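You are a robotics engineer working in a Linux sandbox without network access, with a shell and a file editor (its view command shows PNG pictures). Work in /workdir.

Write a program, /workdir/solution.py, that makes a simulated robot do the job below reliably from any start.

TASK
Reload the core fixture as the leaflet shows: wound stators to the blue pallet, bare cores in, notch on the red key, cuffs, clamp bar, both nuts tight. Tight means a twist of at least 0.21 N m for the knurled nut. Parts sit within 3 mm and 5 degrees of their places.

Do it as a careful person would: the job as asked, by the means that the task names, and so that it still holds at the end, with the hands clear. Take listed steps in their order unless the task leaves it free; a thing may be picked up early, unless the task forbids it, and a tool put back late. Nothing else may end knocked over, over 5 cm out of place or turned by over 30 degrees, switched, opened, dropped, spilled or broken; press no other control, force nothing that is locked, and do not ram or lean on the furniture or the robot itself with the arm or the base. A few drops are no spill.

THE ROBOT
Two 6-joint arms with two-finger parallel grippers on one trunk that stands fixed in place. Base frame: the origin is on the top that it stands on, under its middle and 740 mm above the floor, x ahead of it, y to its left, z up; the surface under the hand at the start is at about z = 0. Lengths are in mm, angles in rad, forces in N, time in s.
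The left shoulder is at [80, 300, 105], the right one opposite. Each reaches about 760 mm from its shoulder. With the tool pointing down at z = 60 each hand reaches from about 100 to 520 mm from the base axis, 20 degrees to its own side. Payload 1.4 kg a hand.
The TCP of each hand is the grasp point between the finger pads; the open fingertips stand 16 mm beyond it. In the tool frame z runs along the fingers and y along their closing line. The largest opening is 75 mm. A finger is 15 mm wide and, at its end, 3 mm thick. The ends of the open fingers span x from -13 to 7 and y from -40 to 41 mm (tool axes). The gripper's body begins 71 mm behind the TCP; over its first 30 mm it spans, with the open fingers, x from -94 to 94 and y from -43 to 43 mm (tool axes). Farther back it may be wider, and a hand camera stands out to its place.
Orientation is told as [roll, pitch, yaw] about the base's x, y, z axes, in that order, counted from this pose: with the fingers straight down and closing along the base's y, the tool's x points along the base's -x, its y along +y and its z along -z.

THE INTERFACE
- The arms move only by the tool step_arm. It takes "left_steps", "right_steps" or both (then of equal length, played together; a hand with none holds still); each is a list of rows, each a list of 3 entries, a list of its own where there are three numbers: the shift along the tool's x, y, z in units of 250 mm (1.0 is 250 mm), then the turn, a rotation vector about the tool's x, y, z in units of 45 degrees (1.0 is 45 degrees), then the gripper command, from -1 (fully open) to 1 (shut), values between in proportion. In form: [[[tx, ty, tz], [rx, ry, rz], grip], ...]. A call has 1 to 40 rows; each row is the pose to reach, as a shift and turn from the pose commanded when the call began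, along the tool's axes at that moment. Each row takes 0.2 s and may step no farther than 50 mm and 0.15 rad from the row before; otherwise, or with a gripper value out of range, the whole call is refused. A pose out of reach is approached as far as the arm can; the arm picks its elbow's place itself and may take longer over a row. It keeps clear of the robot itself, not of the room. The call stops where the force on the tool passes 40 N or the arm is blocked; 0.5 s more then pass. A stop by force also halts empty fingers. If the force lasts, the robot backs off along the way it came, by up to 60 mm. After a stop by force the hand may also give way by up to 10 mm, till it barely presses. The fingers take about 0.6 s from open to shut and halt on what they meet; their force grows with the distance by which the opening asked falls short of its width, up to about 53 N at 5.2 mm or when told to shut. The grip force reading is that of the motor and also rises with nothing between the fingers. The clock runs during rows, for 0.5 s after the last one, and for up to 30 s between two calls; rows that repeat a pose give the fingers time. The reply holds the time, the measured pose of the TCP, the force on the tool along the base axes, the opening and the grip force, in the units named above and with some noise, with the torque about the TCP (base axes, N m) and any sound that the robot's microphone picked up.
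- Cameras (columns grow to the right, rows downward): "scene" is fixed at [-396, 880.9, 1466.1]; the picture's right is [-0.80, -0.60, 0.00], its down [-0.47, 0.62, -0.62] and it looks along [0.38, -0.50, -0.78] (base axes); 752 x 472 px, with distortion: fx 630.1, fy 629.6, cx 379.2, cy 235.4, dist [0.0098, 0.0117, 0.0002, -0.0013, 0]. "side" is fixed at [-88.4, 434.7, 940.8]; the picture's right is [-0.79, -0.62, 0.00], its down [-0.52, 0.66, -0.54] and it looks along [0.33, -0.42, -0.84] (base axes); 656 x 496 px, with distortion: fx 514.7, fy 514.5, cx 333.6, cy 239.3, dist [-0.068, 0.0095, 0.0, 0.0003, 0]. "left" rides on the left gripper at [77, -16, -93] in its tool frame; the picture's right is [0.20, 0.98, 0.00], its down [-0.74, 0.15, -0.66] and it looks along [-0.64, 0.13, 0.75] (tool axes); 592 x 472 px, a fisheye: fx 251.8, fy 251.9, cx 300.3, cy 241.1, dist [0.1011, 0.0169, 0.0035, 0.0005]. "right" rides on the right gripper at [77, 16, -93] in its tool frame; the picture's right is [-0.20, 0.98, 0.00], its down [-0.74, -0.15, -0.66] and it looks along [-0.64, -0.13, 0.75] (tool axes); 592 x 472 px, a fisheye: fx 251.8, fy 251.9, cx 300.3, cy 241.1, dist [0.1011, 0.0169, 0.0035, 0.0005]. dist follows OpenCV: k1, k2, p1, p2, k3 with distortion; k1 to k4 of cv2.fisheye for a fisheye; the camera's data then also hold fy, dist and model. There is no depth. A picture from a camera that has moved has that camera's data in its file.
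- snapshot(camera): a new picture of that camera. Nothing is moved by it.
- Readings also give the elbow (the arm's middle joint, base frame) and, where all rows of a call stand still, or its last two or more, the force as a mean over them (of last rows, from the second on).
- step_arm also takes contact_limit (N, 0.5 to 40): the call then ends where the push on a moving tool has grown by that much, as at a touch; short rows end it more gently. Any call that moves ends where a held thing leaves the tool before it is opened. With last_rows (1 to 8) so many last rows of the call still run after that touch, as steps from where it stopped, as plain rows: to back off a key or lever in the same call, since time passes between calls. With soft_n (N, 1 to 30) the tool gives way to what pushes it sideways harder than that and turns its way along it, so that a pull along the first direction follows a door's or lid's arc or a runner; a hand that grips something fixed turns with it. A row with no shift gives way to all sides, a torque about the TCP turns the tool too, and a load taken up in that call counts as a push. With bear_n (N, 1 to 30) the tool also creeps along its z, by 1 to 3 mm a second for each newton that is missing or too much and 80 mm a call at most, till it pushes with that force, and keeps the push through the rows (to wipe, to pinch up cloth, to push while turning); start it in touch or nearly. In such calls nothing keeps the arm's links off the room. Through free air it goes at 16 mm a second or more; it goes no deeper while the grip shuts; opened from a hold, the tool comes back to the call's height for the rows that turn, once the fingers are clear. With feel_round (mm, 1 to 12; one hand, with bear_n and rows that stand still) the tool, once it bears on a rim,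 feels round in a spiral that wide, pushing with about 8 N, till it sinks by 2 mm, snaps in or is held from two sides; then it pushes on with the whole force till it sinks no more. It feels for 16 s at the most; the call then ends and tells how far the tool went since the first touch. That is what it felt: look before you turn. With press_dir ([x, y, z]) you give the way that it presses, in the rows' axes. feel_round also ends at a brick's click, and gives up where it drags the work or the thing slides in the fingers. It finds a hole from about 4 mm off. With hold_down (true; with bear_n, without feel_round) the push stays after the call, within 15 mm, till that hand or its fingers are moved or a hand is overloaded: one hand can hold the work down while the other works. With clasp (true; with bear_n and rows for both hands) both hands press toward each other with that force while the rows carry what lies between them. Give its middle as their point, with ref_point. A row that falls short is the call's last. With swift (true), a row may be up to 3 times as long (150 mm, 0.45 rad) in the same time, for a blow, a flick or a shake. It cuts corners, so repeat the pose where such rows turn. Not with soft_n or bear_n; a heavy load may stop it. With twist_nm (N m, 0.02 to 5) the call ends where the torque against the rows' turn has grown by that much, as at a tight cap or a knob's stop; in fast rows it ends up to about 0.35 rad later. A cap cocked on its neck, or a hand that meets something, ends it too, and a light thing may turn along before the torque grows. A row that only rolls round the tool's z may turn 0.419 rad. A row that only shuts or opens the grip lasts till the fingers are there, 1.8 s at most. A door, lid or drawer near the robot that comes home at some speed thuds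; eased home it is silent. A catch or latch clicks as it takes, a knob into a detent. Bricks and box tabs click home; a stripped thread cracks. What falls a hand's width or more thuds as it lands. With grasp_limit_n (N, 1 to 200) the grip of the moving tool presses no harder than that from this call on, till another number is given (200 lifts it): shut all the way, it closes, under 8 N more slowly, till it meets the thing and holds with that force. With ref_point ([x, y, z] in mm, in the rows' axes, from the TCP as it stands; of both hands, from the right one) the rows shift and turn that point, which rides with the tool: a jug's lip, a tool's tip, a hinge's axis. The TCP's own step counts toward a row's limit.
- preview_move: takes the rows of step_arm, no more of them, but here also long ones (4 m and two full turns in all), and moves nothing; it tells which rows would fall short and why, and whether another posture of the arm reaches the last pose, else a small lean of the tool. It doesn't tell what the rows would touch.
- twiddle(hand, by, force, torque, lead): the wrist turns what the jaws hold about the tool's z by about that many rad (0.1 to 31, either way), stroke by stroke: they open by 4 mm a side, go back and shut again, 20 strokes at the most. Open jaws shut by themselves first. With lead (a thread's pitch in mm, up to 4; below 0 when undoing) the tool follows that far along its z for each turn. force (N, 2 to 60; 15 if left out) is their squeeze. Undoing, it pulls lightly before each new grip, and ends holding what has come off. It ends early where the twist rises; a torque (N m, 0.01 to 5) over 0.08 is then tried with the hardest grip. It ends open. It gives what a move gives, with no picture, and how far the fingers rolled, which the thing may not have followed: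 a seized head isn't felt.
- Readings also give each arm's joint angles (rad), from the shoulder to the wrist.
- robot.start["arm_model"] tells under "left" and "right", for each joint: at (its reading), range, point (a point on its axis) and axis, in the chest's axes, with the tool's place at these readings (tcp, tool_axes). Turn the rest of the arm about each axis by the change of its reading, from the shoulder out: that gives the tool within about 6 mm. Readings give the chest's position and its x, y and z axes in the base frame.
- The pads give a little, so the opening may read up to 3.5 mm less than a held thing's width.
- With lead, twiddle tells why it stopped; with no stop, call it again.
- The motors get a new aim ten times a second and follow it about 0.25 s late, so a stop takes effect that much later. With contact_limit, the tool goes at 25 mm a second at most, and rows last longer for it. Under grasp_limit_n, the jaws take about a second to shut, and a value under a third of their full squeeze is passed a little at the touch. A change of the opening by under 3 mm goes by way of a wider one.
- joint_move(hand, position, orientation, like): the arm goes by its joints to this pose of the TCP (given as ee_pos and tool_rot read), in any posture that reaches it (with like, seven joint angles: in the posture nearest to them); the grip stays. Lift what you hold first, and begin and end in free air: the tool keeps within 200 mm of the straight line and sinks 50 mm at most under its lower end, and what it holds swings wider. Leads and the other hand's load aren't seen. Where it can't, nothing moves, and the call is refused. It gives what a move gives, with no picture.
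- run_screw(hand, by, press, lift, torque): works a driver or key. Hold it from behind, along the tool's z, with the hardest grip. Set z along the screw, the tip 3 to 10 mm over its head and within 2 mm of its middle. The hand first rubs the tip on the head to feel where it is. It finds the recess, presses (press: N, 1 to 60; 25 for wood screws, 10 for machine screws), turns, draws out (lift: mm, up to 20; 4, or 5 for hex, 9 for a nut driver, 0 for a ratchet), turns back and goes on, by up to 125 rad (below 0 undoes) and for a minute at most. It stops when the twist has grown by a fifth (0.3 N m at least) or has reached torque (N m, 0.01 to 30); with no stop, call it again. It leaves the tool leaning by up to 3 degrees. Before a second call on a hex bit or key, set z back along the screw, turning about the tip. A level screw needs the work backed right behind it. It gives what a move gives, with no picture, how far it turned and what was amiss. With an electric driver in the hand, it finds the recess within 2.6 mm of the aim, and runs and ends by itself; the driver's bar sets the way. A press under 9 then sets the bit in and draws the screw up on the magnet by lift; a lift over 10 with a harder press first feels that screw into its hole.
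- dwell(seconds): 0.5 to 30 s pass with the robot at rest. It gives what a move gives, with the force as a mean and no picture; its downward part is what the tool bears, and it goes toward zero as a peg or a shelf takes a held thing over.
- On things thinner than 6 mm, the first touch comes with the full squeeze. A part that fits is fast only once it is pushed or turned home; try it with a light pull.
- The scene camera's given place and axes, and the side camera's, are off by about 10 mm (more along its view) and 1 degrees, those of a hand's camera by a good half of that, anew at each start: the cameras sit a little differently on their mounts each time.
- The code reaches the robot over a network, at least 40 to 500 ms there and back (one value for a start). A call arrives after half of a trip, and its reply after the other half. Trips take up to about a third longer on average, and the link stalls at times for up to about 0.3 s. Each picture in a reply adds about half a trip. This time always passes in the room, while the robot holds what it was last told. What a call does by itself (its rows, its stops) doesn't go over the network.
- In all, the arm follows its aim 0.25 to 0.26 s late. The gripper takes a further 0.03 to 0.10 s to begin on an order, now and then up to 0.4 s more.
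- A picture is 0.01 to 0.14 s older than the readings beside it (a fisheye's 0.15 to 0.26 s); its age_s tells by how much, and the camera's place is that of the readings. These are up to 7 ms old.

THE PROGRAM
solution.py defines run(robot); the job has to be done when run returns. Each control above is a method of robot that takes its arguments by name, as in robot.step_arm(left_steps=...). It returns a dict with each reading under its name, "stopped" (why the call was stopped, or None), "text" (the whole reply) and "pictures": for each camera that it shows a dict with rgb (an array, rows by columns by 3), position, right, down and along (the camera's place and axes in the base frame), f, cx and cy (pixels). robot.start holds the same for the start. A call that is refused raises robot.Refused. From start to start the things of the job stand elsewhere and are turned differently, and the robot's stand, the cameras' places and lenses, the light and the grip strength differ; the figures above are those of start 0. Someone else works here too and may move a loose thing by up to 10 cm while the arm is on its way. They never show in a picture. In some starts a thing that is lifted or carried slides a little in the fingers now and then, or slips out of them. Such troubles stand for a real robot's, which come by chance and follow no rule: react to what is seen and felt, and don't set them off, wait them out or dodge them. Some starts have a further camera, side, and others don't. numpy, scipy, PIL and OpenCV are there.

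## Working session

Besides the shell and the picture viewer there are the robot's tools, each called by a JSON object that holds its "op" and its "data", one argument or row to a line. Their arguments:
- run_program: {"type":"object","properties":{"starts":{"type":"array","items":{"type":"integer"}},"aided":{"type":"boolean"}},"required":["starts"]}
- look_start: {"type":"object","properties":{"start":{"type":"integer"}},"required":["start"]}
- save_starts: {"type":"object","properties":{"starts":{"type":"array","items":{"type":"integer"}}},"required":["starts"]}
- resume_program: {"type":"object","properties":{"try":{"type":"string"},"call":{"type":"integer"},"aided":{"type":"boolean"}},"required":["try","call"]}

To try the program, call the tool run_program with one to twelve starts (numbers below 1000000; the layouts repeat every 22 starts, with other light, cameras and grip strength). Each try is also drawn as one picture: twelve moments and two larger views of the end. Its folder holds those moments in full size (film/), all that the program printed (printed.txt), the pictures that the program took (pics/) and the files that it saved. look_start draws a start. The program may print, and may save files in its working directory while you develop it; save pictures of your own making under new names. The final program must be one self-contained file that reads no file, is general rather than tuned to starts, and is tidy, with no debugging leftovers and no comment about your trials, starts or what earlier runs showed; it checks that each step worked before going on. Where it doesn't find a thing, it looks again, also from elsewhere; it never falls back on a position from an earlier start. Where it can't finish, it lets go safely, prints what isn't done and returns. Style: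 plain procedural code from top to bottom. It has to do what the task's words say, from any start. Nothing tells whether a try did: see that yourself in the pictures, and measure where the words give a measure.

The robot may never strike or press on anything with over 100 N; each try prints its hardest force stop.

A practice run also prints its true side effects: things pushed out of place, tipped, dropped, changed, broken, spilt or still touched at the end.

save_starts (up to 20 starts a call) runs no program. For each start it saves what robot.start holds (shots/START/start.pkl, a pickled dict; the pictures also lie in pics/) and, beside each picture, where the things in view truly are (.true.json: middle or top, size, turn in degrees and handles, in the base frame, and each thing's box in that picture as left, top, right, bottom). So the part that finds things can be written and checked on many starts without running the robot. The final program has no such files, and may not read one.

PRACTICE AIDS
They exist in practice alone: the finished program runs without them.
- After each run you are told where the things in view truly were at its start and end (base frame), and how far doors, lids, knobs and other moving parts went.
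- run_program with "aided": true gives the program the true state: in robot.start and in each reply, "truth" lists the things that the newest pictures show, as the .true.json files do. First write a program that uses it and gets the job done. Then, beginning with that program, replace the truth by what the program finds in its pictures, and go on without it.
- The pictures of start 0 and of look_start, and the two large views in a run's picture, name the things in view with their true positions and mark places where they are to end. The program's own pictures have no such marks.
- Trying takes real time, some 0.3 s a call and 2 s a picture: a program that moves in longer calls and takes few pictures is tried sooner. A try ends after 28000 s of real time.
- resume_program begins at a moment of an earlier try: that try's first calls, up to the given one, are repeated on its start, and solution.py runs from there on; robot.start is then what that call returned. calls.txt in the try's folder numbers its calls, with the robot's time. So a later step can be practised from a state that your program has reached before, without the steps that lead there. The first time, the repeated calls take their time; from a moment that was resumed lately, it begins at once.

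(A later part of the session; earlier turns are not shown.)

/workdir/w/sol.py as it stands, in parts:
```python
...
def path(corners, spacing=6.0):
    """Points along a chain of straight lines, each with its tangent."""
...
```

{"op": "run_program", "data": {
  "starts": [310,311,312,315,316,320,321,323,324,325,326,327]
}}

```text
start 310: the program ran to its end; ended at 1135 s after 401 calls; force stops 0; side effects: none; picture: runs/024_start310/film.png
truly, at the start (base frame, mm): small wound stator middle [356.0, -210.0, 25.0], turned 99.0 degrees; small bare core middle [161.0, -123.0, 13.0], turned -179.0 degrees; nylon cuff middle [374.0, 79.0, 9.0], turned 82.0 degrees; small wound stator middle [245.0, -38.0, 43.0], turned -90.0 degrees; small bare core middle [283.0, 159.0, 17.0], turned 56.0 degrees; nylon cuff middle [348.0, -75.0, 9.0], turned 56.0 degrees; small wound stator middle [178.0, 147.0, 32.0], turned 12.0 degrees; small bare core middle [441.0, 176.0, 13.0], turned -103.0 degrees; nylon cuff middle [573.0, -303.0, 9.0], turned -119.0 degrees; small wound stator middle [337.0, -2.0, 28.0], turned -169.0 degrees; small bare core middle [155.0, 354.0, 13.0], turned 120.0 degrees; nylon cuff middle [334.0, -156.0, 9.0], turned -91.0 degrees; clamp bar middle [427.0, -74.0, 16.0], turned -90.0 degrees; knurled nut middle [124.0, -205.0, 9.0], turned 74.0 degrees; knurled nut middle [459.0, -449.0, 9.0], turned 103.0 degrees; mandrel nut middle [390.0, 445.0, 12.0], turned -90.0 degrees
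truly, at the end (base frame, mm): small wound stator middle [319.0, -316.0, 35.0], turned 51.0 degrees; small bare core middle [245.0, -206.0, 43.0], turned -91.0 degrees; nylon cuff middle [245.0, 46.0, 57.0], turned -38.0 degrees; small wound stator middle [320.0, -394.0, 35.0], turned 76.0 degrees; small bare core middle [245.0, 46.0, 43.0], turned -90.0 degrees; nylon cuff middle [245.0, -38.0, 57.0], turned 43.0 degrees; small wound stator middle [241.0, -316.0, 35.0], turned -105.0 degrees; small bare core middle [245.0, -122.0, 43.0], turned -90.0 degrees; nylon cuff middle [245.0, -205.0, 57.0], turned 51.0 degrees; small wound stator middle [241.0, -394.0, 35.0], turned -112.0 degrees; small bare core middle [245.0, -38.0, 43.0], turned -90.0 degrees; nylon cuff middle [245.0, -122.0, 57.0], turned -34.0 degrees; clamp bar middle [245.0, -79.0, 82.0], turned -90.0 degrees; knurled nut middle [245.0, 4.0, 83.0], turned -158.0 degrees; knurled nut middle [245.0, -164.0, 83.0], turned -18.0 degrees; blue pole middle [239.0, 473.0, 25.0], turned 180.0 degrees
The fixture is reloaded.

start 311: the program ran to its end; ended at 1186 s after 405 calls; force stops 1, the hardest at 40 N; side effects: none; picture: runs/024_start311/film.png
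truly, at the start (base frame, mm): small wound stator middle [297.0, 266.0, 29.0], turned -144.0 degrees; small bare core middle [429.0, 185.0, 13.0], turned 101.0 degrees; nylon cuff middle [325.0, 55.0, 9.0], turned -85.0 degrees; small wound stator middle [412.0, -292.0, 31.0], turned 82.0 degrees; small bare core middle [405.0, 280.0, 13.0], turned -5.0 degrees; nylon cuff middle [320.0, -103.0, 9.0], turned -107.0 degrees; small wound stator middle [325.0, 50.0, 42.0], turned -57.0 degrees; small bare core middle [168.0, 1.0, 13.0], turned -139.0 degrees; nylon cuff middle [177.0, -266.0, 9.0], turned -145.0 degrees; small wound stator middle [438.0, -417.0, 25.0], turned 167.0 degrees; small bare core middle [51.0, 118.0, 13.0], turned 55.0 degrees; nylon cuff middle [454.0, -309.0, 13.0], turned 37.0 degrees; clamp bar middle [448.0, -68.0, 16.0], turned -86.0 degrees; knurled nut middle [352.0, -24.0, 9.0], turned 128.0 degrees; knurled nut middle [362.0, -170.0, 9.0], turned 176.0 degrees; grey core tray middle [289.0, 210.0, 7.0], turned -90.0 degrees
truly, at the end (base frame, mm): small wound stator middle [241.0, -316.0, 35.0], turned 112.0 degrees; small bare core middle [245.0, -122.0, 43.0], turned -90.0 degrees; nylon cuff middle [244.0, 46.0, 57.0], turned -172.0 degrees; small wound stator middle [319.0, -316.0, 35.0], turned 134.0 degrees; small bare core middle [245.0, 46.0, 43.0], turned -90.0 degrees; nylon cuff middle [245.0, -122.0, 57.0], turned -15.0 degrees; small wound stator middle [241.0, -394.0, 35.0], turned -175.0 degrees; small bare core middle [245.0, -38.0, 43.0], turned -89.0 degrees; nylon cuff middle [245.0, -38.0, 57.0], turned -15.0 degrees; small wound stator middle [319.0, -394.0, 35.0], turned 148.0 degrees; small bare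 core middle [245.0, -206.0, 43.0], turned -89.0 degrees; nylon cuff middle [245.0, -206.0, 57.0], turned -20.0 degrees; clamp bar middle [245.0, -79.0, 82.0], turned 90.0 degrees; knurled nut middle [245.0, 4.0, 83.0], turned 141.0 degrees; knurled nut middle [245.0, -164.0, 83.0], turned -137.0 degrees; blue pole middle [239.0, 473.0, 25.0], turned 180.0 degrees
The fixture is reloaded.

start 312: the program ran to its end; ended at 1224 s after 451 calls; force stops 0; side effects: none; picture: runs/024_start312/film.png
truly, at the start (base frame, mm): small wound stator middle [101.0, -12.0, 25.0], turned -119.0 degrees; small bare core middle [347.0, 29.0, 13.0], turned 104.0 degrees; nylon cuff middle [444.0, 185.0, 9.0], turned 102.0 degrees; small wound stator middle [306.0, -93.0, 31.0], turned -174.0 degrees; small bare core middle [267.0, 170.0, 17.0], turned 178.0 degrees; nylon cuff middle [348.0, -44.0, 9.0], turned 17.0 degrees; small wound stator middle [403.0, -312.0, 25.0], turned -153.0 degrees; small bare core middle [69.0, 145.0, 13.0], turned 84.0 degrees; nylon cuff middle [128.0, -62.0, 9.0], turned 78.0 degrees; small wound stator middle [503.0, -352.0, 25.0], turned 65.0 degrees; small bare core middle [207.0, 339.0, 13.0], turned -15.0 degrees; nylon cuff middle [322.0, -186.0, 9.0], turned -108.0 degrees; clamp bar middle [446.0, -93.0, 16.0], turned -89.0 degrees; knurled nut middle [138.0, -219.0, 9.0], turned 120.0 degrees; knurled nut middle [379.0, -445.0, 9.0], turned 161.0 degrees; mandrel nut middle [390.0, 445.0, 12.0], turned -90.0 degrees
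truly, at the end (base frame, mm): small wound stator middle [241.0, -317.0, 35.0], turned 31.0 degrees; small bare core middle [245.0, -206.0, 43.0], turned -91.0 degrees; nylon cuff middle [244.0, -38.0, 57.0], turned -114.0 degrees; small wound stator middle [241.0, -394.0, 35.0], turned 91.0 degrees; small bare core middle [245.0, -122.0, 43.0], turned -90.0 degrees; nylon cuff middle [245.0, -122.0, 57.0], turned 75.0 degrees; small wound stator middle [319.0, -316.0, 35.0], turned 176.0 degrees; small bare core middle [245.0, 46.0, 43.0], turned -91.0 degrees; nylon cuff middle [245.0, 46.0, 57.0], turned -39.0 degrees; small wound stator middle [319.0, -394.0, 35.0], turned 92.0 degrees; small bare core middle [245.0, -38.0, 43.0], turned -90.0 degrees; nylon cuff middle [245.0, -206.0, 57.0], turned 173.0 degrees; clamp bar middle [245.0, -79.0, 82.0], turned -90.0 degrees; knurled nut middle [245.0, 4.0, 83.0], turned -102.0 degrees; knurled nut middle [245.0, -164.0, 83.0], turned -14.0 degrees; blue pole middle [239.0, 473.0, 25.0], turned 180.0 degrees
The fixture is reloaded.

start 315: the program ran to its end; ended at 1173 s after 425 calls; force stops 0; side effects: none; picture: runs/024_start315/film.png
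truly, at the start (base frame, mm): small wound stator middle [274.0, 203.0, 25.0], turned 151.0 degrees; small bare core middle [92.0, -88.0, 13.0], turned -178.0 degrees; nylon cuff middle [334.0, -75.0, 9.0], turned -55.0 degrees; small wound stator middle [324.0, -206.0, 25.0], turned 15.0 degrees; small bare core middle [425.0, 50.0, 13.0], turned 97.0 degrees; nylon cuff middle [471.0, 164.0, 9.0], turned 112.0 degrees; small wound stator middle [444.0, -577.0, 28.0], turned -40.0 degrees; small bare core middle [229.0, 99.0, 17.0], turned 25.0 degrees; nylon cuff middle [350.0, -161.0, 13.0], turned -68.0 degrees; small wound stator middle [395.0, -112.0, 28.0], turned -140.0 degrees; small bare core middle [132.0, 131.0, 13.0], turned 155.0 degrees; nylon cuff middle [172.0, -370.0, 9.0], turned 69.0 degrees; clamp bar middle [456.0, -173.0, 16.0], turned -96.0 degrees; knurled nut middle [330.0, -325.0, 9.0], turned -86.0 degrees; knurled nut middle [434.0, -502.0, 9.0], turned -167.0 degrees; mandrel nut middle [390.0, 345.0, 12.0], turned -90.0 degrees
truly, at the end (base frame, mm): small wound stator middle [319.0, -494.0, 35.0], turned 164.0 degrees; small bare core middle [245.0, -138.0, 43.0], turned -90.0 degrees; nylon cuff middle [245.0, -138.0, 57.0], turned 37.0 degrees; small wound stator middle [319.0, -416.0, 35.0], turned -68.0 degrees; small bare core middle [245.0, -54.0, 43.0], turned -90.0 degrees; nylon cuff middle [245.0, -54.0, 57.0], turned 84.0 degrees; small wound stator middle [241.0, -416.0, 35.0], turned 146.0 degrees; small bare core middle [245.0, -306.0, 43.0], turned -89.0 degrees; nylon cuff middle [245.0, -222.0, 57.0], turned -28.0 degrees; small wound stator middle [241.0, -494.0, 35.0], turned -124.0 degrees; small bare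 core middle [245.0, -222.0, 43.0], turned -91.0 degrees; nylon cuff middle [245.0, -306.0, 57.0], turned -63.0 degrees; clamp bar middle [245.0, -180.0, 82.0], turned -90.0 degrees; knurled nut middle [245.0, -96.0, 83.0], turned 38.0 degrees; knurled nut middle [245.0, -264.0, 83.0], turned 15.0 degrees; red pole middle [239.0, 497.0, 25.0], turned 180.0 degrees
The fixture is reloaded.

start 316: the program ran to its end; ended at 1167 s after 401 calls; force stops 0; side effects: none; picture: runs/024_start316/film.png
truly, at the start (base frame, mm): small wound stator middle [160.0, 197.0, 25.0], turned -109.0 degrees; small bare core middle [435.0, 249.0, 13.0], turned 84.0 degrees; nylon cuff middle [335.0, 227.0, 9.0], turned -83.0 degrees; small wound stator middle [245.0, 162.0, 43.0], turned -90.0 degrees; small bare core middle [291.0, 344.0, 17.0], turned -121.0 degrees; nylon cuff middle [171.0, -13.0, 9.0], turned 110.0 degrees; small wound stator middle [323.0, 163.0, 34.0], turned 51.0 degrees; small bare core middle [189.0, 326.0, 13.0], turned -84.0 degrees; nylon cuff middle [377.0, 45.0, 9.0], turned -107.0 degrees; small wound stator middle [315.0, -44.0, 42.0], turned -28.0 degrees; small bare core middle [145.0, 459.0, 13.0], turned 47.0 degrees; nylon cuff middle [320.0, -44.0, 9.0], turned -79.0 degrees; clamp bar middle [475.0, 2.0, 16.0], turned -83.0 degrees; knurled nut middle [358.0, 155.0, 12.0], turned -82.0 degrees; knurled nut middle [432.0, -210.0, 9.0], turned -74.0 degrees; grey core tray middle [305.0, 396.0, 7.0], turned -87.0 degrees
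truly, at the end (base frame, mm): small wound stator middle [319.0, -116.0, 35.0], turned -57.0 degrees; small bare core middle [245.0, 246.0, 43.0], turned -90.0 degrees; nylon cuff middle [245.0, 246.0, 57.0], turned -21.0 degrees; small wound stator middle [241.0, -116.0, 35.0], turned 85.0 degrees; small bare core middle [245.0, -6.0, 43.0], turned -90.0 degrees; nylon cuff middle [245.0, -6.0, 57.0], turned 24.0 degrees; small wound stator middle [319.0, -194.0, 35.0], turned 37.0 degrees; small bare core middle [245.0, 162.0, 43.0], turned -89.0 degrees; nylon cuff middle [245.0, 162.0, 57.0], turned 161.0 degrees; small wound stator middle [241.0, -193.0, 35.0], turned 174.0 degrees; small bare core middle [245.0, 78.0, 43.0], turned -90.0 degrees; nylon cuff middle [245.0, 78.0, 57.0], turned -119.0 degrees; clamp bar middle [245.0, 121.0, 82.0], turned -90.0 degrees; knurled nut middle [245.0, 204.0, 83.0], turned 122.0 degrees; knurled nut middle [245.0, 36.0, 83.0], turned 41.0 degrees; grey core tray middle [305.0, 396.0, 7.0], turned -87.0 degrees
The fixture is reloaded.

start 320: the program ran to its end; ended at 1265 s after 420 calls; force stops 0; side effects: none; picture: runs/024_start320/film.png
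truly, at the start (base frame, mm): small wound stator middle [247.0, 123.0, 36.0], turned -16.0 degrees; small bare core middle [130.0, 6.0, 13.0], turned -54.0 degrees; nylon cuff middle [332.0, 56.0, 9.0], turned -90.0 degrees; small wound stator middle [305.0, 1.0, 31.0], turned 98.0 degrees; small bare core middle [322.0, 204.0, 17.0], turned -170.0 degrees; nylon cuff middle [135.0, -141.0, 9.0], turned -109.0 degrees; small wound stator middle [403.0, -304.0, 25.0], turned -161.0 degrees; small bare core middle [474.0, 152.0, 13.0], turned 11.0 degrees; nylon cuff middle [320.0, -85.0, 9.0], turned 105.0 degrees; small wound stator middle [308.0, -172.0, 30.0], turned 94.0 degrees; small bare core middle [58.0, 107.0, 13.0], turned -17.0 degrees; nylon cuff middle [446.0, -367.0, 9.0], turned 147.0 degrees; clamp bar middle [426.0, -73.0, 16.0], turned -98.0 degrees; knurled nut middle [185.0, -212.0, 9.0], turned -165.0 degrees; knurled nut middle [314.0, -243.0, 9.0], turned -89.0 degrees; grey core tray middle [298.0, 198.0, 7.0], turned -88.0 degrees
truly, at the end (base frame, mm): small wound stator middle [241.0, -394.0, 35.0], turned -46.0 degrees; small bare core middle [245.0, 46.0, 43.0], turned -90.0 degrees; nylon cuff middle [245.0, 46.0, 57.0], turned -166.0 degrees; small wound stator middle [241.0, -316.0, 35.0], turned 145.0 degrees; small bare core middle [245.0, -122.0, 43.0], turned -90.0 degrees; nylon cuff middle [245.0, -206.0, 57.0], turned 44.0 degrees; small wound stator middle [319.0, -316.0, 35.0], turned -94.0 degrees; small bare core middle [245.0, -38.0, 43.0], turned -90.0 degrees; nylon cuff middle [245.0, -122.0, 57.0], turned -164.0 degrees; small wound stator middle [319.0, -394.0, 35.0], turned 142.0 degrees; small bare core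 middle [245.0, -206.0, 43.0], turned -89.0 degrees; nylon cuff middle [245.0, -38.0, 57.0], turned -91.0 degrees; clamp bar middle [245.0, -79.0, 82.0], turned -90.0 degrees; knurled nut middle [245.0, 4.0, 83.0], turned -97.0 degrees; knurled nut middle [245.0, -164.0, 83.0], turned 35.0 degrees; blue pole middle [239.0, 473.0, 25.0], turned 180.0 degrees
The fixture is reloaded.

start 321: the program ran to its end; ended at 1030 s after 370 calls; force stops 0; side effects: none; picture: runs/024_start321/film.png
truly, at the start (base frame, mm): small wound stator middle [148.0, 4.0, 25.0], turned 25.0 degrees; small bare core middle [106.0, 173.0, 13.0], turned -103.0 degrees; nylon cuff middle [356.0, 52.0, 9.0], turned -97.0 degrees; small wound stator middle [314.0, -38.0, 31.0], turned -66.0 degrees; small bare core middle [160.0, 294.0, 13.0], turned 87.0 degrees; nylon cuff middle [361.0, -41.0, 13.0], turned -101.0 degrees; small wound stator middle [397.0, -336.0, 25.0], turned 138.0 degrees; small bare core middle [429.0, 195.0, 17.0], turned 37.0 degrees; nylon cuff middle [351.0, -135.0, 9.0], turned 127.0 degrees; small wound stator middle [311.0, -215.0, 30.0], turned -99.0 degrees; small bare core middle [335.0, 242.0, 17.0], turned -105.0 degrees; nylon cuff middle [115.0, -142.0, 9.0], turned -146.0 degrees; clamp bar middle [452.0, -100.0, 16.0], turned -82.0 degrees; knurled nut middle [481.0, -331.0, 9.0], turned 38.0 degrees; knurled nut middle [443.0, -439.0, 9.0], turned 87.0 degrees; grey core tray middle [375.0, 194.0, 7.0], turned -95.0 degrees
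truly, at the end (base frame, mm): small wound stator middle [241.0, -394.0, 35.0], turned 147.0 degrees; small bare core middle [245.0, -206.0, 43.0], turned -91.0 degrees; nylon cuff middle [245.0, 46.0, 57.0], turned 176.0 degrees; small wound stator middle [319.0, -394.0, 35.0], turned -152.0 degrees; small bare core middle [245.0, -38.0, 43.0], turned -90.0 degrees; nylon cuff middle [245.0, -38.0, 57.0], turned -20.0 degrees; small wound stator middle [319.0, -316.0, 35.0], turned -170.0 degrees; small bare core middle [245.0, 46.0, 43.0], turned -90.0 degrees; nylon cuff middle [245.0, -122.0, 57.0], turned -134.0 degrees; small wound stator middle [240.0, -316.0, 35.0], turned -139.0 degrees; small bare core middle [245.0, -122.0, 43.0], turned -90.0 degrees; nylon cuff middle [245.0, -205.0, 57.0], turned 6.0 degrees; clamp bar middle [245.0, -79.0, 82.0], turned -90.0 degrees; knurled nut middle [245.0, -164.0, 83.0], turned -61.0 degrees; knurled nut middle [245.0, 4.0, 83.0], turned 16.0 degrees; blue pole middle [239.0, 473.0, 25.0], turned 180.0 degrees
The fixture is reloaded.

start 323: the program ran to its end; ended at 1140 s after 408 calls; force stops 0; side effects: none; picture: runs/024_start323/film.png
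truly, at the start (base frame, mm): small wound stator middle [340.0, 81.0, 25.0], turned 2.0 degrees; small bare core middle [325.0, 289.0, 17.0], turned -67.0 degrees; nylon cuff middle [334.0, 190.0, 9.0], turned -96.0 degrees; small wound stator middle [382.0, -260.0, 33.0], turned 95.0 degrees; small bare core middle [331.0, 519.0, 13.0], turned -10.0 degrees; nylon cuff middle [359.0, 144.0, 9.0], turned 174.0 degrees; small wound stator middle [128.0, 159.0, 28.0], turned -149.0 degrees; small bare core middle [230.0, 390.0, 17.0], turned 171.0 degrees; nylon cuff middle [144.0, 82.0, 9.0], turned 155.0 degrees; small wound stator middle [320.0, -77.0, 31.0], turned 83.0 degrees; small bare core middle [492.0, 306.0, 13.0], turned -85.0 degrees; nylon cuff middle [361.0, -91.0, 13.0], turned -137.0 degrees; clamp bar middle [430.0, 70.0, 16.0], turned -90.0 degrees; knurled nut middle [485.0, 143.0, 9.0], turned 75.0 degrees; knurled nut middle [408.0, -235.0, 11.0], turned 175.0 degrees; grey core tray middle [283.0, 335.0, 7.0], turned -92.0 degrees
truly, at the end (base frame, mm): small wound stator middle [241.0, -244.0, 35.0], turned 104.0 degrees; small bare core middle [245.0, 112.0, 43.0], turned -90.0 degrees; nylon cuff middle [245.0, 196.0, 57.0], turned 27.0 degrees; small wound stator middle [319.0, -244.0, 35.0], turned 19.0 degrees; small bare core middle [245.0, -56.0, 43.0], turned -89.0 degrees; nylon cuff middle [245.0, 28.0, 57.0], turned 76.0 degrees; small wound stator middle [241.0, -166.0, 35.0], turned 29.0 degrees; small bare core middle [245.0, 196.0, 43.0], turned -90.0 degrees; nylon cuff middle [245.0, -56.0, 57.0], turned 101.0 degrees; small wound stator middle [319.0, -166.0, 35.0], turned -84.0 degrees; small bare core middle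 [245.0, 28.0, 43.0], turned -90.0 degrees; nylon cuff middle [245.0, 112.0, 57.0], turned 115.0 degrees; clamp bar middle [245.0, 71.0, 82.0], turned -90.0 degrees; knurled nut middle [245.0, 154.0, 83.0], turned -85.0 degrees; knurled nut middle [245.0, -14.0, 83.0], turned 0.0 degrees; blue pole middle [239.0, 623.0, 25.0], turned 180.0 degrees
The fixture is reloaded.

start 324: the program ran to its end; ended at 1192 s after 372 calls; force stops 0; side effects: none; picture: runs/024_start324/film.png
truly, at the start (base frame, mm): small wound stator middle [165.0, 231.0, 25.0], turned 100.0 degrees; small bare core middle [292.0, 247.0, 17.0], turned -61.0 degrees; nylon cuff middle [472.0, 266.0, 9.0], turned -49.0 degrees; small wound stator middle [147.0, -77.0, 32.0], turned 20.0 degrees; small bare core middle [468.0, 364.0, 13.0], turned 4.0 degrees; nylon cuff middle [106.0, 140.0, 9.0], turned -21.0 degrees; small wound stator middle [357.0, -337.0, 42.0], turned 80.0 degrees; small bare core middle [103.0, 41.0, 13.0], turned 12.0 degrees; nylon cuff middle [329.0, -59.0, 9.0], turned 95.0 degrees; small wound stator middle [330.0, 95.0, 25.0], turned 93.0 degrees; small bare core middle [255.0, 468.0, 13.0], turned -162.0 degrees; nylon cuff middle [320.0, -141.0, 9.0], turned -37.0 degrees; clamp bar middle [430.0, 20.0, 16.0], turned -90.0 degrees; knurled nut middle [377.0, -345.0, 9.0], turned -172.0 degrees; knurled nut middle [181.0, -56.0, 9.0], turned -105.0 degrees; grey core tray middle [287.0, 300.0, 7.0], turned -90.0 degrees
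truly, at the end (base frame, mm): small wound stator middle [241.0, -294.0, 35.0], turned 47.0 degrees; small bare core middle [245.0, 62.0, 43.0], turned -89.0 degrees; nylon cuff middle [244.0, 62.0, 57.0], turned -123.0 degrees; small wound stator middle [241.0, -216.0, 35.0], turned -64.0 degrees; small bare core middle [245.0, -22.0, 43.0], turned -90.0 degrees; nylon cuff middle [245.0, 146.0, 57.0], turned -66.0 degrees; small wound stator middle [319.0, -294.0, 35.0], turned 77.0 degrees; small bare core middle [245.0, -106.0, 43.0], turned -90.0 degrees; nylon cuff middle [245.0, -106.0, 57.0], turned -158.0 degrees; small wound stator middle [319.0, -216.0, 35.0], turned -34.0 degrees; small bare core middle [245.0, 146.0, 43.0], turned -90.0 degrees; nylon cuff middle [245.0, -23.0, 57.0], turned -81.0 degrees; clamp bar middle [244.0, 21.0, 82.0], turned -90.0 degrees; knurled nut middle [245.0, -64.0, 83.0], turned 31.0 degrees; knurled nut middle [245.0, 104.0, 83.0], turned 136.0 degrees; blue pole middle [239.0, 573.0, 25.0], turned 180.0 degrees
The fixture is reloaded.

start 325: the program ran to its end; ended at 1157 s after 396 calls; force stops 0; side effects: none; picture: runs/024_start325/film.png
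truly, at the start (base frame, mm): small wound stator middle [246.0, 241.0, 33.0], turned 73.0 degrees; small bare core middle [340.0, 314.0, 17.0], turned -119.0 degrees; nylon cuff middle [431.0, 343.0, 9.0], turned -113.0 degrees; small wound stator middle [306.0, 15.0, 31.0], turned -104.0 degrees; small bare core middle [291.0, 462.0, 13.0], turned 107.0 degrees; nylon cuff middle [316.0, 101.0, 9.0], turned -53.0 degrees; small wound stator middle [349.0, -24.0, 25.0], turned 69.0 degrees; small bare core middle [97.0, 167.0, 13.0], turned -156.0 degrees; nylon cuff middle [173.0, -142.0, 9.0], turned 130.0 degrees; small wound stator middle [161.0, 1.0, 25.0], turned -93.0 degrees; small bare core middle [197.0, 441.0, 13.0], turned -58.0 degrees; nylon cuff middle [310.0, -84.0, 10.0], turned 49.0 degrees; clamp bar middle [453.0, 69.0, 16.0], turned -96.0 degrees; knurled nut middle [412.0, -131.0, 9.0], turned -37.0 degrees; knurled nut middle [385.0, -288.0, 9.0], turned 156.0 degrees; grey core tray middle [287.0, 300.0, 7.0], turned -90.0 degrees
truly, at the end (base frame, mm): small wound stator middle [241.0, -216.0, 35.0], turned -78.0 degrees; small bare core middle [245.0, 146.0, 43.0], turned -90.0 degrees; nylon cuff middle [245.0, 147.0, 57.0], turned 174.0 degrees; small wound stator middle [241.0, -294.0, 35.0], turned 170.0 degrees; small bare core middle [245.0, -106.0, 43.0], turned -90.0 degrees; nylon cuff middle [245.0, 62.0, 57.0], turned -143.0 degrees; small wound stator middle [319.0, -216.0, 35.0], turned -174.0 degrees; small bare core middle [245.0, -22.0, 43.0], turned -90.0 degrees; nylon cuff middle [245.0, -22.0, 57.0], turned 56.0 degrees; small wound stator middle [319.0, -294.0, 35.0], turned 121.0 degrees; small bare core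 middle [245.0, 62.0, 43.0], turned -90.0 degrees; nylon cuff middle [245.0, -106.0, 57.0], turned 138.0 degrees; clamp bar middle [245.0, 19.0, 82.0], turned -90.0 degrees; knurled nut middle [245.0, 104.0, 83.0], turned 132.0 degrees; knurled nut middle [245.0, -64.0, 83.0], turned -31.0 degrees; blue pole middle [239.0, 573.0, 25.0], turned 180.0 degrees
The fixture is reloaded.

start 326: the program ran to its end; ended at 1186 s after 408 calls; force stops 0; side effects: none; picture: runs/024_start326/film.png
truly, at the start (base frame, mm): small wound stator middle [330.0, -143.0, 25.0], turned 125.0 degrees; small bare core middle [331.0, 156.0, 17.0], turned -65.0 degrees; nylon cuff middle [497.0, 128.0, 9.0], turned -73.0 degrees; small wound stator middle [447.0, -283.0, 25.0], turned 179.0 degrees; small bare core middle [355.0, 54.0, 13.0], turned 88.0 degrees; nylon cuff middle [364.0, -29.0, 9.0], turned -85.0 degrees; small wound stator middle [354.0, -24.0, 42.0], turned 83.0 degrees; small bare core middle [113.0, 76.0, 13.0], turned -21.0 degrees; nylon cuff middle [377.0, -441.0, 9.0], turned -158.0 degrees; small wound stator middle [182.0, -235.0, 30.0], turned -99.0 degrees; small bare core middle [297.0, 354.0, 13.0], turned -119.0 degrees; nylon cuff middle [348.0, -197.0, 9.0], turned -78.0 degrees; clamp bar middle [430.0, -80.0, 16.0], turned -90.0 degrees; knurled nut middle [172.0, -59.0, 9.0], turned 40.0 degrees; knurled nut middle [377.0, -297.0, 9.0], turned 165.0 degrees; mandrel nut middle [390.0, 445.0, 12.0], turned -90.0 degrees
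truly, at the end (base frame, mm): small wound stator middle [241.0, -394.0, 35.0], turned 19.0 degrees; small bare core middle [245.0, -38.0, 43.0], turned -90.0 degrees; nylon cuff middle [245.0, 46.0, 57.0], turned 108.0 degrees; small wound stator middle [319.0, -394.0, 35.0], turned 157.0 degrees; small bare core middle [245.0, -122.0, 43.0], turned -90.0 degrees; nylon cuff middle [245.0, -38.0, 57.0], turned 41.0 degrees; small wound stator middle [241.0, -316.0, 35.0], turned 95.0 degrees; small bare core middle [245.0, -206.0, 43.0], turned -90.0 degrees; nylon cuff middle [245.0, -122.0, 57.0], turned -31.0 degrees; small wound stator middle [319.0, -316.0, 35.0], turned -58.0 degrees; small bare core middle [245.0, 46.0, 43.0], turned -91.0 degrees; nylon cuff middle [245.0, -205.0, 57.0], turned -96.0 degrees; clamp bar middle [246.0, -79.0, 82.0], turned -90.0 degrees; knurled nut middle [245.0, 4.0, 83.0], turned -116.0 degrees; knurled nut middle [245.0, -164.0, 83.0], turned -49.0 degrees; blue pole middle [239.0, 473.0, 25.0], turned 180.0 degrees
The fixture is reloaded.

start 327: the program ran to its end; ended at 1198 s after 401 calls; force stops 0; side effects: none; picture: runs/024_start327/film.png
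truly, at the start (base frame, mm): small wound stator middle [310.0, 128.0, 30.0], turned 129.0 degrees; small bare core middle [98.0, 492.0, 13.0], turned 18.0 degrees; nylon cuff middle [144.0, 190.0, 9.0], turned 160.0 degrees; small wound stator middle [161.0, 94.0, 25.0], turned -78.0 degrees; small bare core middle [498.0, 435.0, 13.0], turned 26.0 degrees; nylon cuff middle [381.0, -87.0, 9.0], turned -92.0 degrees; small wound stator middle [446.0, -102.0, 25.0], turned -164.0 degrees; small bare core middle [177.0, 341.0, 13.0], turned 38.0 degrees; nylon cuff middle [342.0, 59.0, 9.0], turned -107.0 degrees; small wound stator middle [302.0, -46.0, 31.0], turned 138.0 degrees; small bare core middle [203.0, 572.0, 13.0], turned 92.0 degrees; nylon cuff middle [143.0, -8.0, 9.0], turned 58.0 degrees; clamp bar middle [454.0, 155.0, 16.0], turned -79.0 degrees; knurled nut middle [480.0, -219.0, 9.0], turned 14.0 degrees; knurled nut middle [376.0, -225.0, 9.0], turned 177.0 degrees; grey core tray middle [295.0, 390.0, 7.0], turned -91.0 degrees
truly, at the end (base frame, mm): small wound stator middle [241.0, -116.0, 35.0], turned 160.0 degrees; small bare core middle [245.0, 78.0, 43.0], turned -90.0 degrees; nylon cuff middle [245.0, 162.0, 57.0], turned 75.0 degrees; small wound stator middle [241.0, -194.0, 35.0], turned -146.0 degrees; small bare core middle [245.0, 162.0, 43.0], turned -91.0 degrees; nylon cuff middle [245.0, -6.0, 57.0], turned -7.0 degrees; small wound stator middle [319.0, -194.0, 35.0], turned 134.0 degrees; small bare core middle [245.0, 246.0, 43.0], turned -90.0 degrees; nylon cuff middle [244.0, 78.0, 57.0], turned -142.0 degrees; small wound stator middle [318.0, -116.0, 35.0], turned 120.0 degrees; small bare core middle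 [245.0, -6.0, 43.0], turned -90.0 degrees; nylon cuff middle [245.0, 245.0, 57.0], turned -143.0 degrees; clamp bar middle [245.0, 120.0, 82.0], turned -90.0 degrees; knurled nut middle [245.0, 204.0, 83.0], turned 65.0 degrees; knurled nut middle [245.0, 36.0, 83.0], turned 0.0 degrees; grey core tray middle [296.0, 390.0, 7.0], turned -91.0 degrees
The fixture is reloaded.
```

```bash
cd /workdir/runs; ls 024_start311 024_start311/film; ls 024_start311/pics | wc -l; ls 024_start311/pics | sed -n '1,6p;100,104p'; head -c 600 024_start311/calls.txt; grep -n -i "stop" 024_start311/calls.txt | cut -c1-300 | head
```

```text
024_start311:
calls.txt
film
film.png
pics
printed.txt
solution.py

024_start311/film:
00_0s.png
01_40s.png
02_69s.png
03_142s.png
04_203s.png
05_265s.png
06_380s.png
07_481s.png
08_671s.png
09_928s.png
10_1036s.png
11_1186s.png
168
000_left.json
000_left.png
000_right.json
000_right.png
000_scene.json
000_scene.png
205_right.png
207_right.json
207_right.png
209_right.json
209_right.png
1 1.7 s step_arm
2 2.6 s joint_move
3 5.5 s step_arm
4 7.0 s step_arm
5 7.9 s joint_move
6 10.8 s step_arm
7 14.3 s step_arm
8 14.5 s snapshot
9 16.8 s step_arm
10 17.0 s snapshot
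11 19.0 s step_arm
12 19.2 s snapshot
13 21.0 s step_arm
14 21.2 s snapshot
15 28.1 s step_arm
16 28.2 s snapshot
17 30.6 s step_arm
18 30.8 s snapshot
19 33.2 s step_arm
20 33.4 s snapshot
21 35.6 s step_arm
22 35.8 s snapshot
23 39.8 s step_arm
24 43.3 s step_arm
25 43.5 s snapshot
26 45.7 s step_arm
27 45.9 s snapshot
28 48.0 s step_arm
29 48.1 s snapshot
30 50.0 s step_arm
31 50.2 s snapshot
32 57.1 s step_arm
33
```

View /workdir/runs/024_start311/film.png

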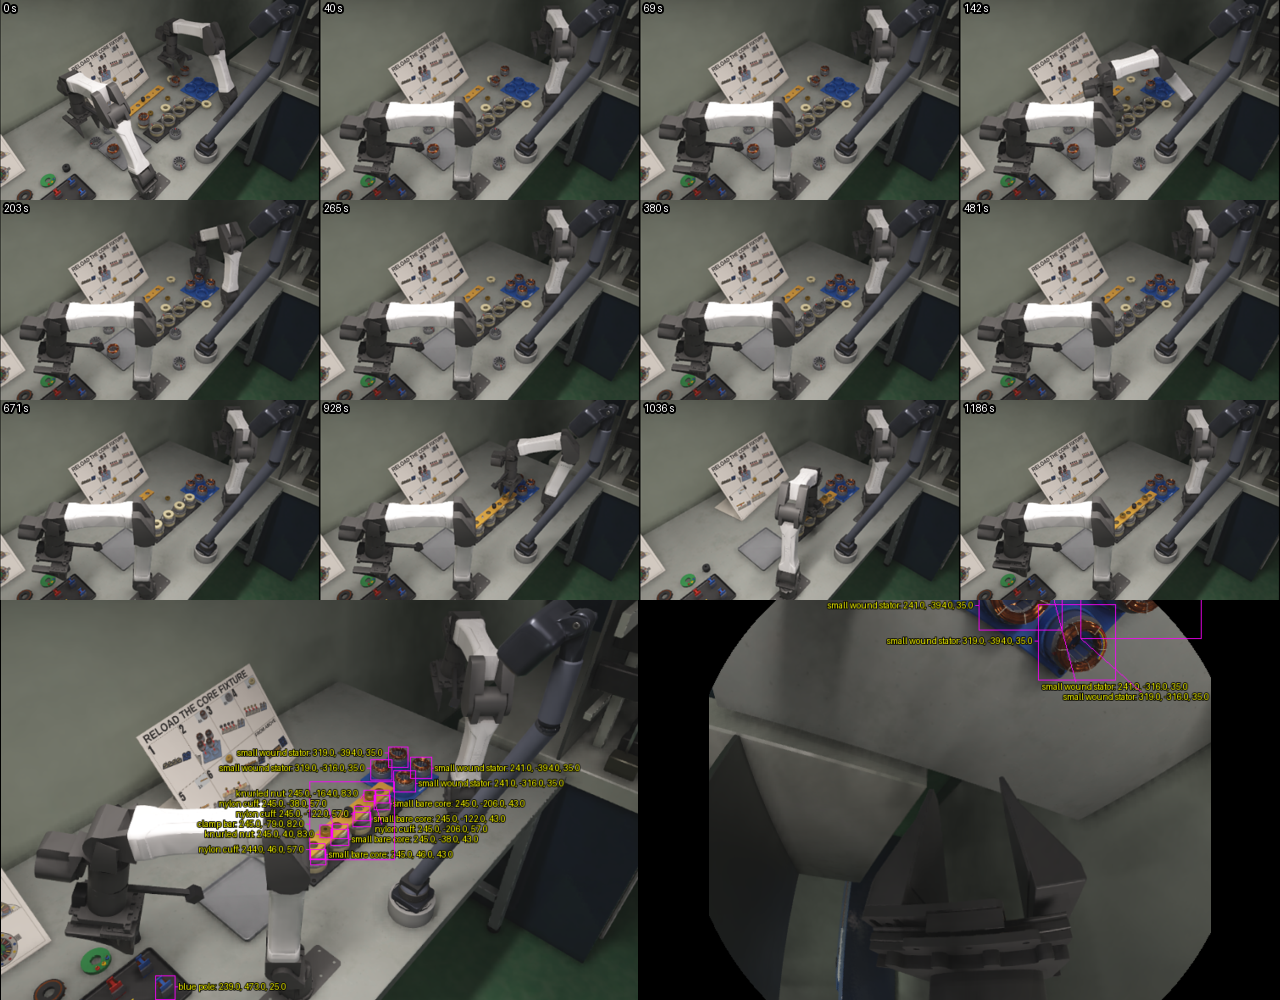

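```bash
cd /workdir/w; cat > pal.py <<'E'
import sys,glob,cv2,numpy as np,os
def best(run):
    out=[]
    for f in sorted(glob.glob(f'{run}/pics/*_right.png')+glob.glob(f'{run}/pics/*_left.png'))[20:]:
        im=cv2.imread(f); l=np.log(cv2.blur(im,(3,3)).astype(np.float32)+8); l-=np.median(l[100:300,150:450].reshape(-1,3),0); b,g,r=l[...,0],l[...,1],l[...,2]
        blue=(b-r>.6); near=cv2.dilate(blue.astype(np.uint8),np.ones((61,61),np.uint8))>0; cop=(r-g>.3)&(r-b>.35)&near
        if cop.sum()>500: ys,xs=np.nonzero(cop); out.append((cop.sum(),f,xs.mean(),ys.mean()))
    return sorted(out)[::-1]
ims=[]
for run in sys.argv[1:]:
    o=best(run)
    for _,f,x,y in o[:1]:
        im=cv2.imread(f); x,y=int(np.clip(x,150,442)),int(np.clip(y,150,322)); im=cv2.resize(im[y-150:y+150,x-150:x+150],(500,500),interpolation=cv2.INTER_CUBIC)
        im=(255*(im/255.)**.7).astype(np.uint8); cv2.putText(im,run[-3:]+' '+os.path.basename(f)[:3],(5,20),0,.7,(0,255,255),2); ims.append(im)
for name,part in (('a',ims[:6]),('b',ims[6:])):
    if part: part+=[part[0]*0]*(6-len(part)); cv2.imwrite(name+'.png',np.vstack([np.hstack(part[:3]),np.hstack(part[3:])]))
E
python pal.py ../runs/024_*
```

```text
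(no output)
```

View /workdir/w/a.png

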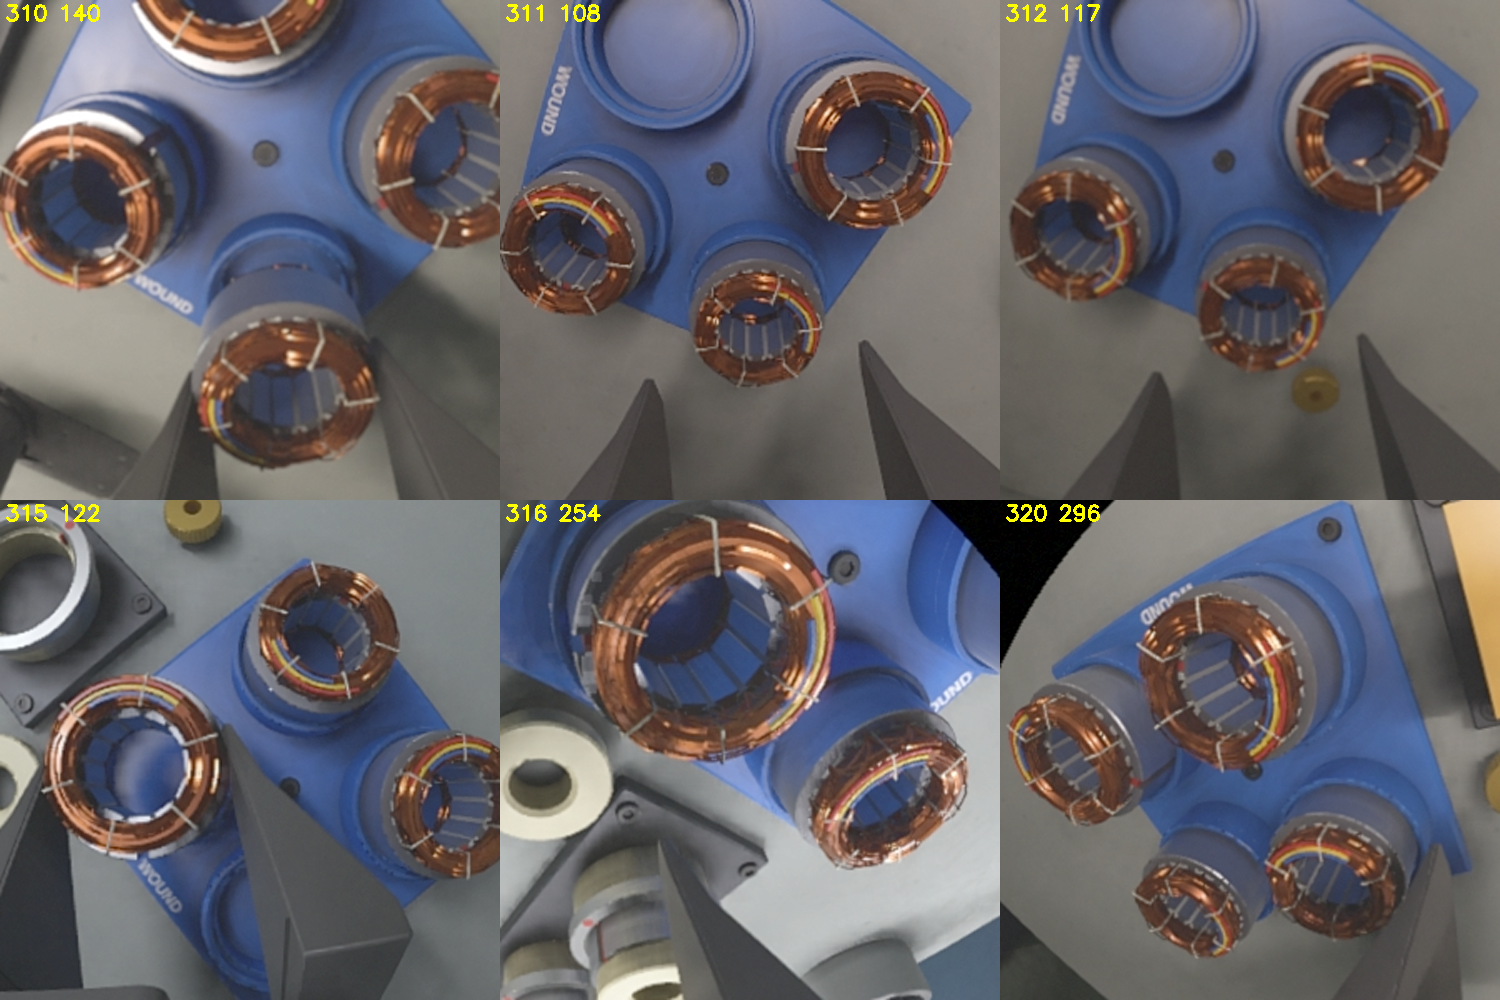

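View /workdir/w/b.png

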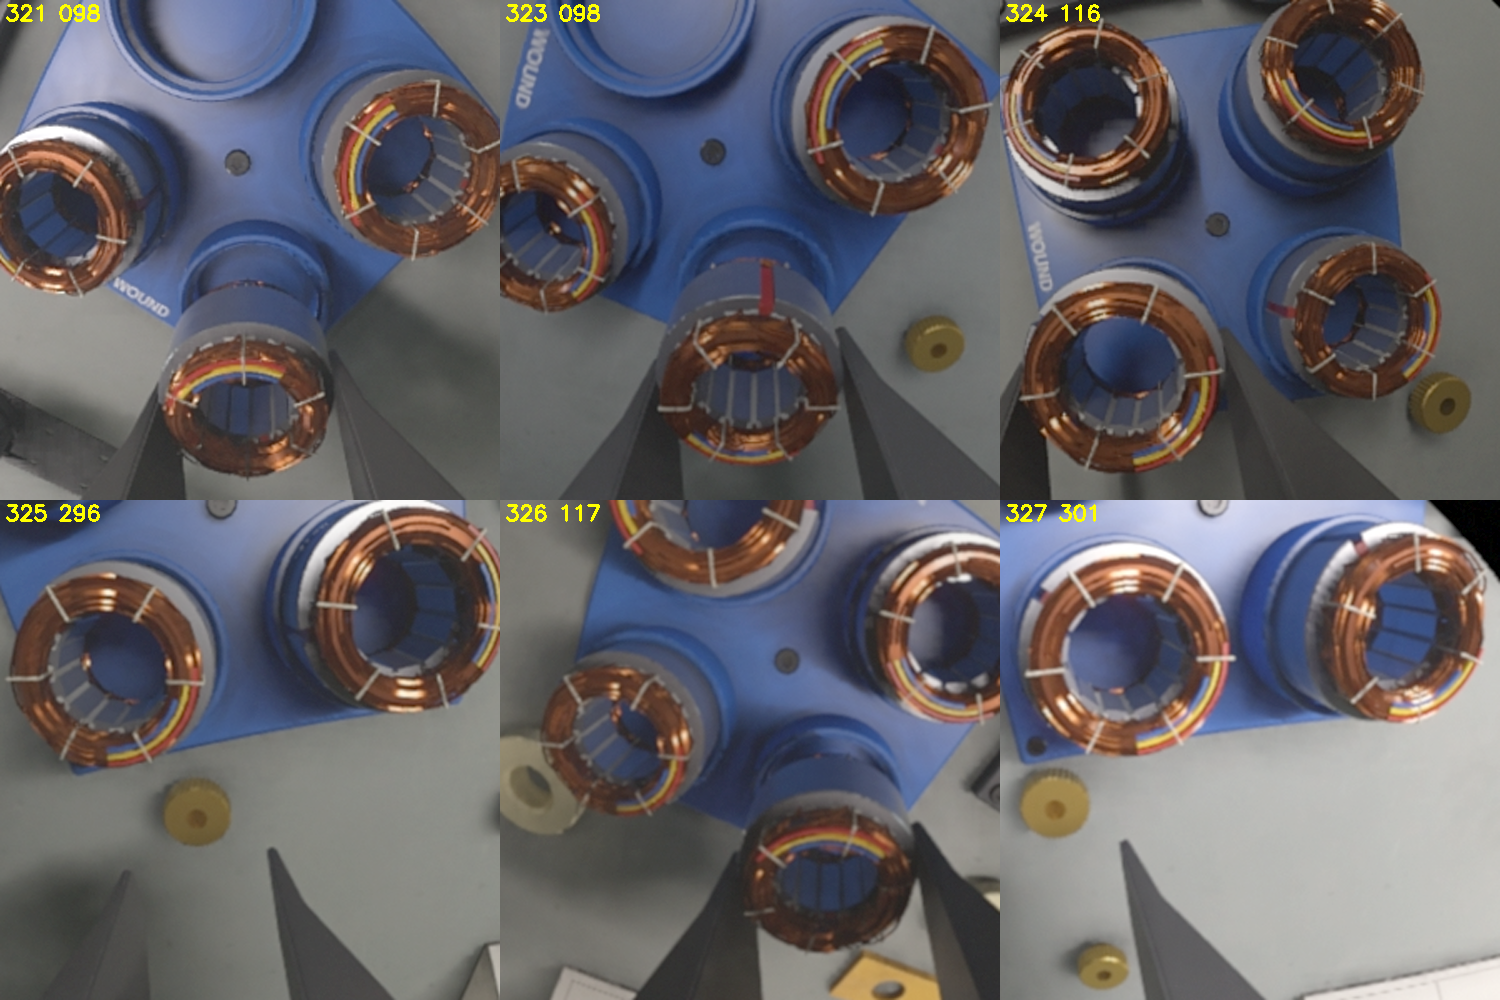

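```bash
cd /workdir; cmp solution.py w/sol.py && echo same; ls runs | grep '^024' ; ls runs/024_*311* 2>/dev/null | head -20
```

```text
same
024_start310
024_start311
024_start312
024_start315
024_start316
024_start320
024_start321
024_start323
024_start324
024_start325
024_start326
024_start327
calls.txt
film
film.png
pics
printed.txt
solution.py
```

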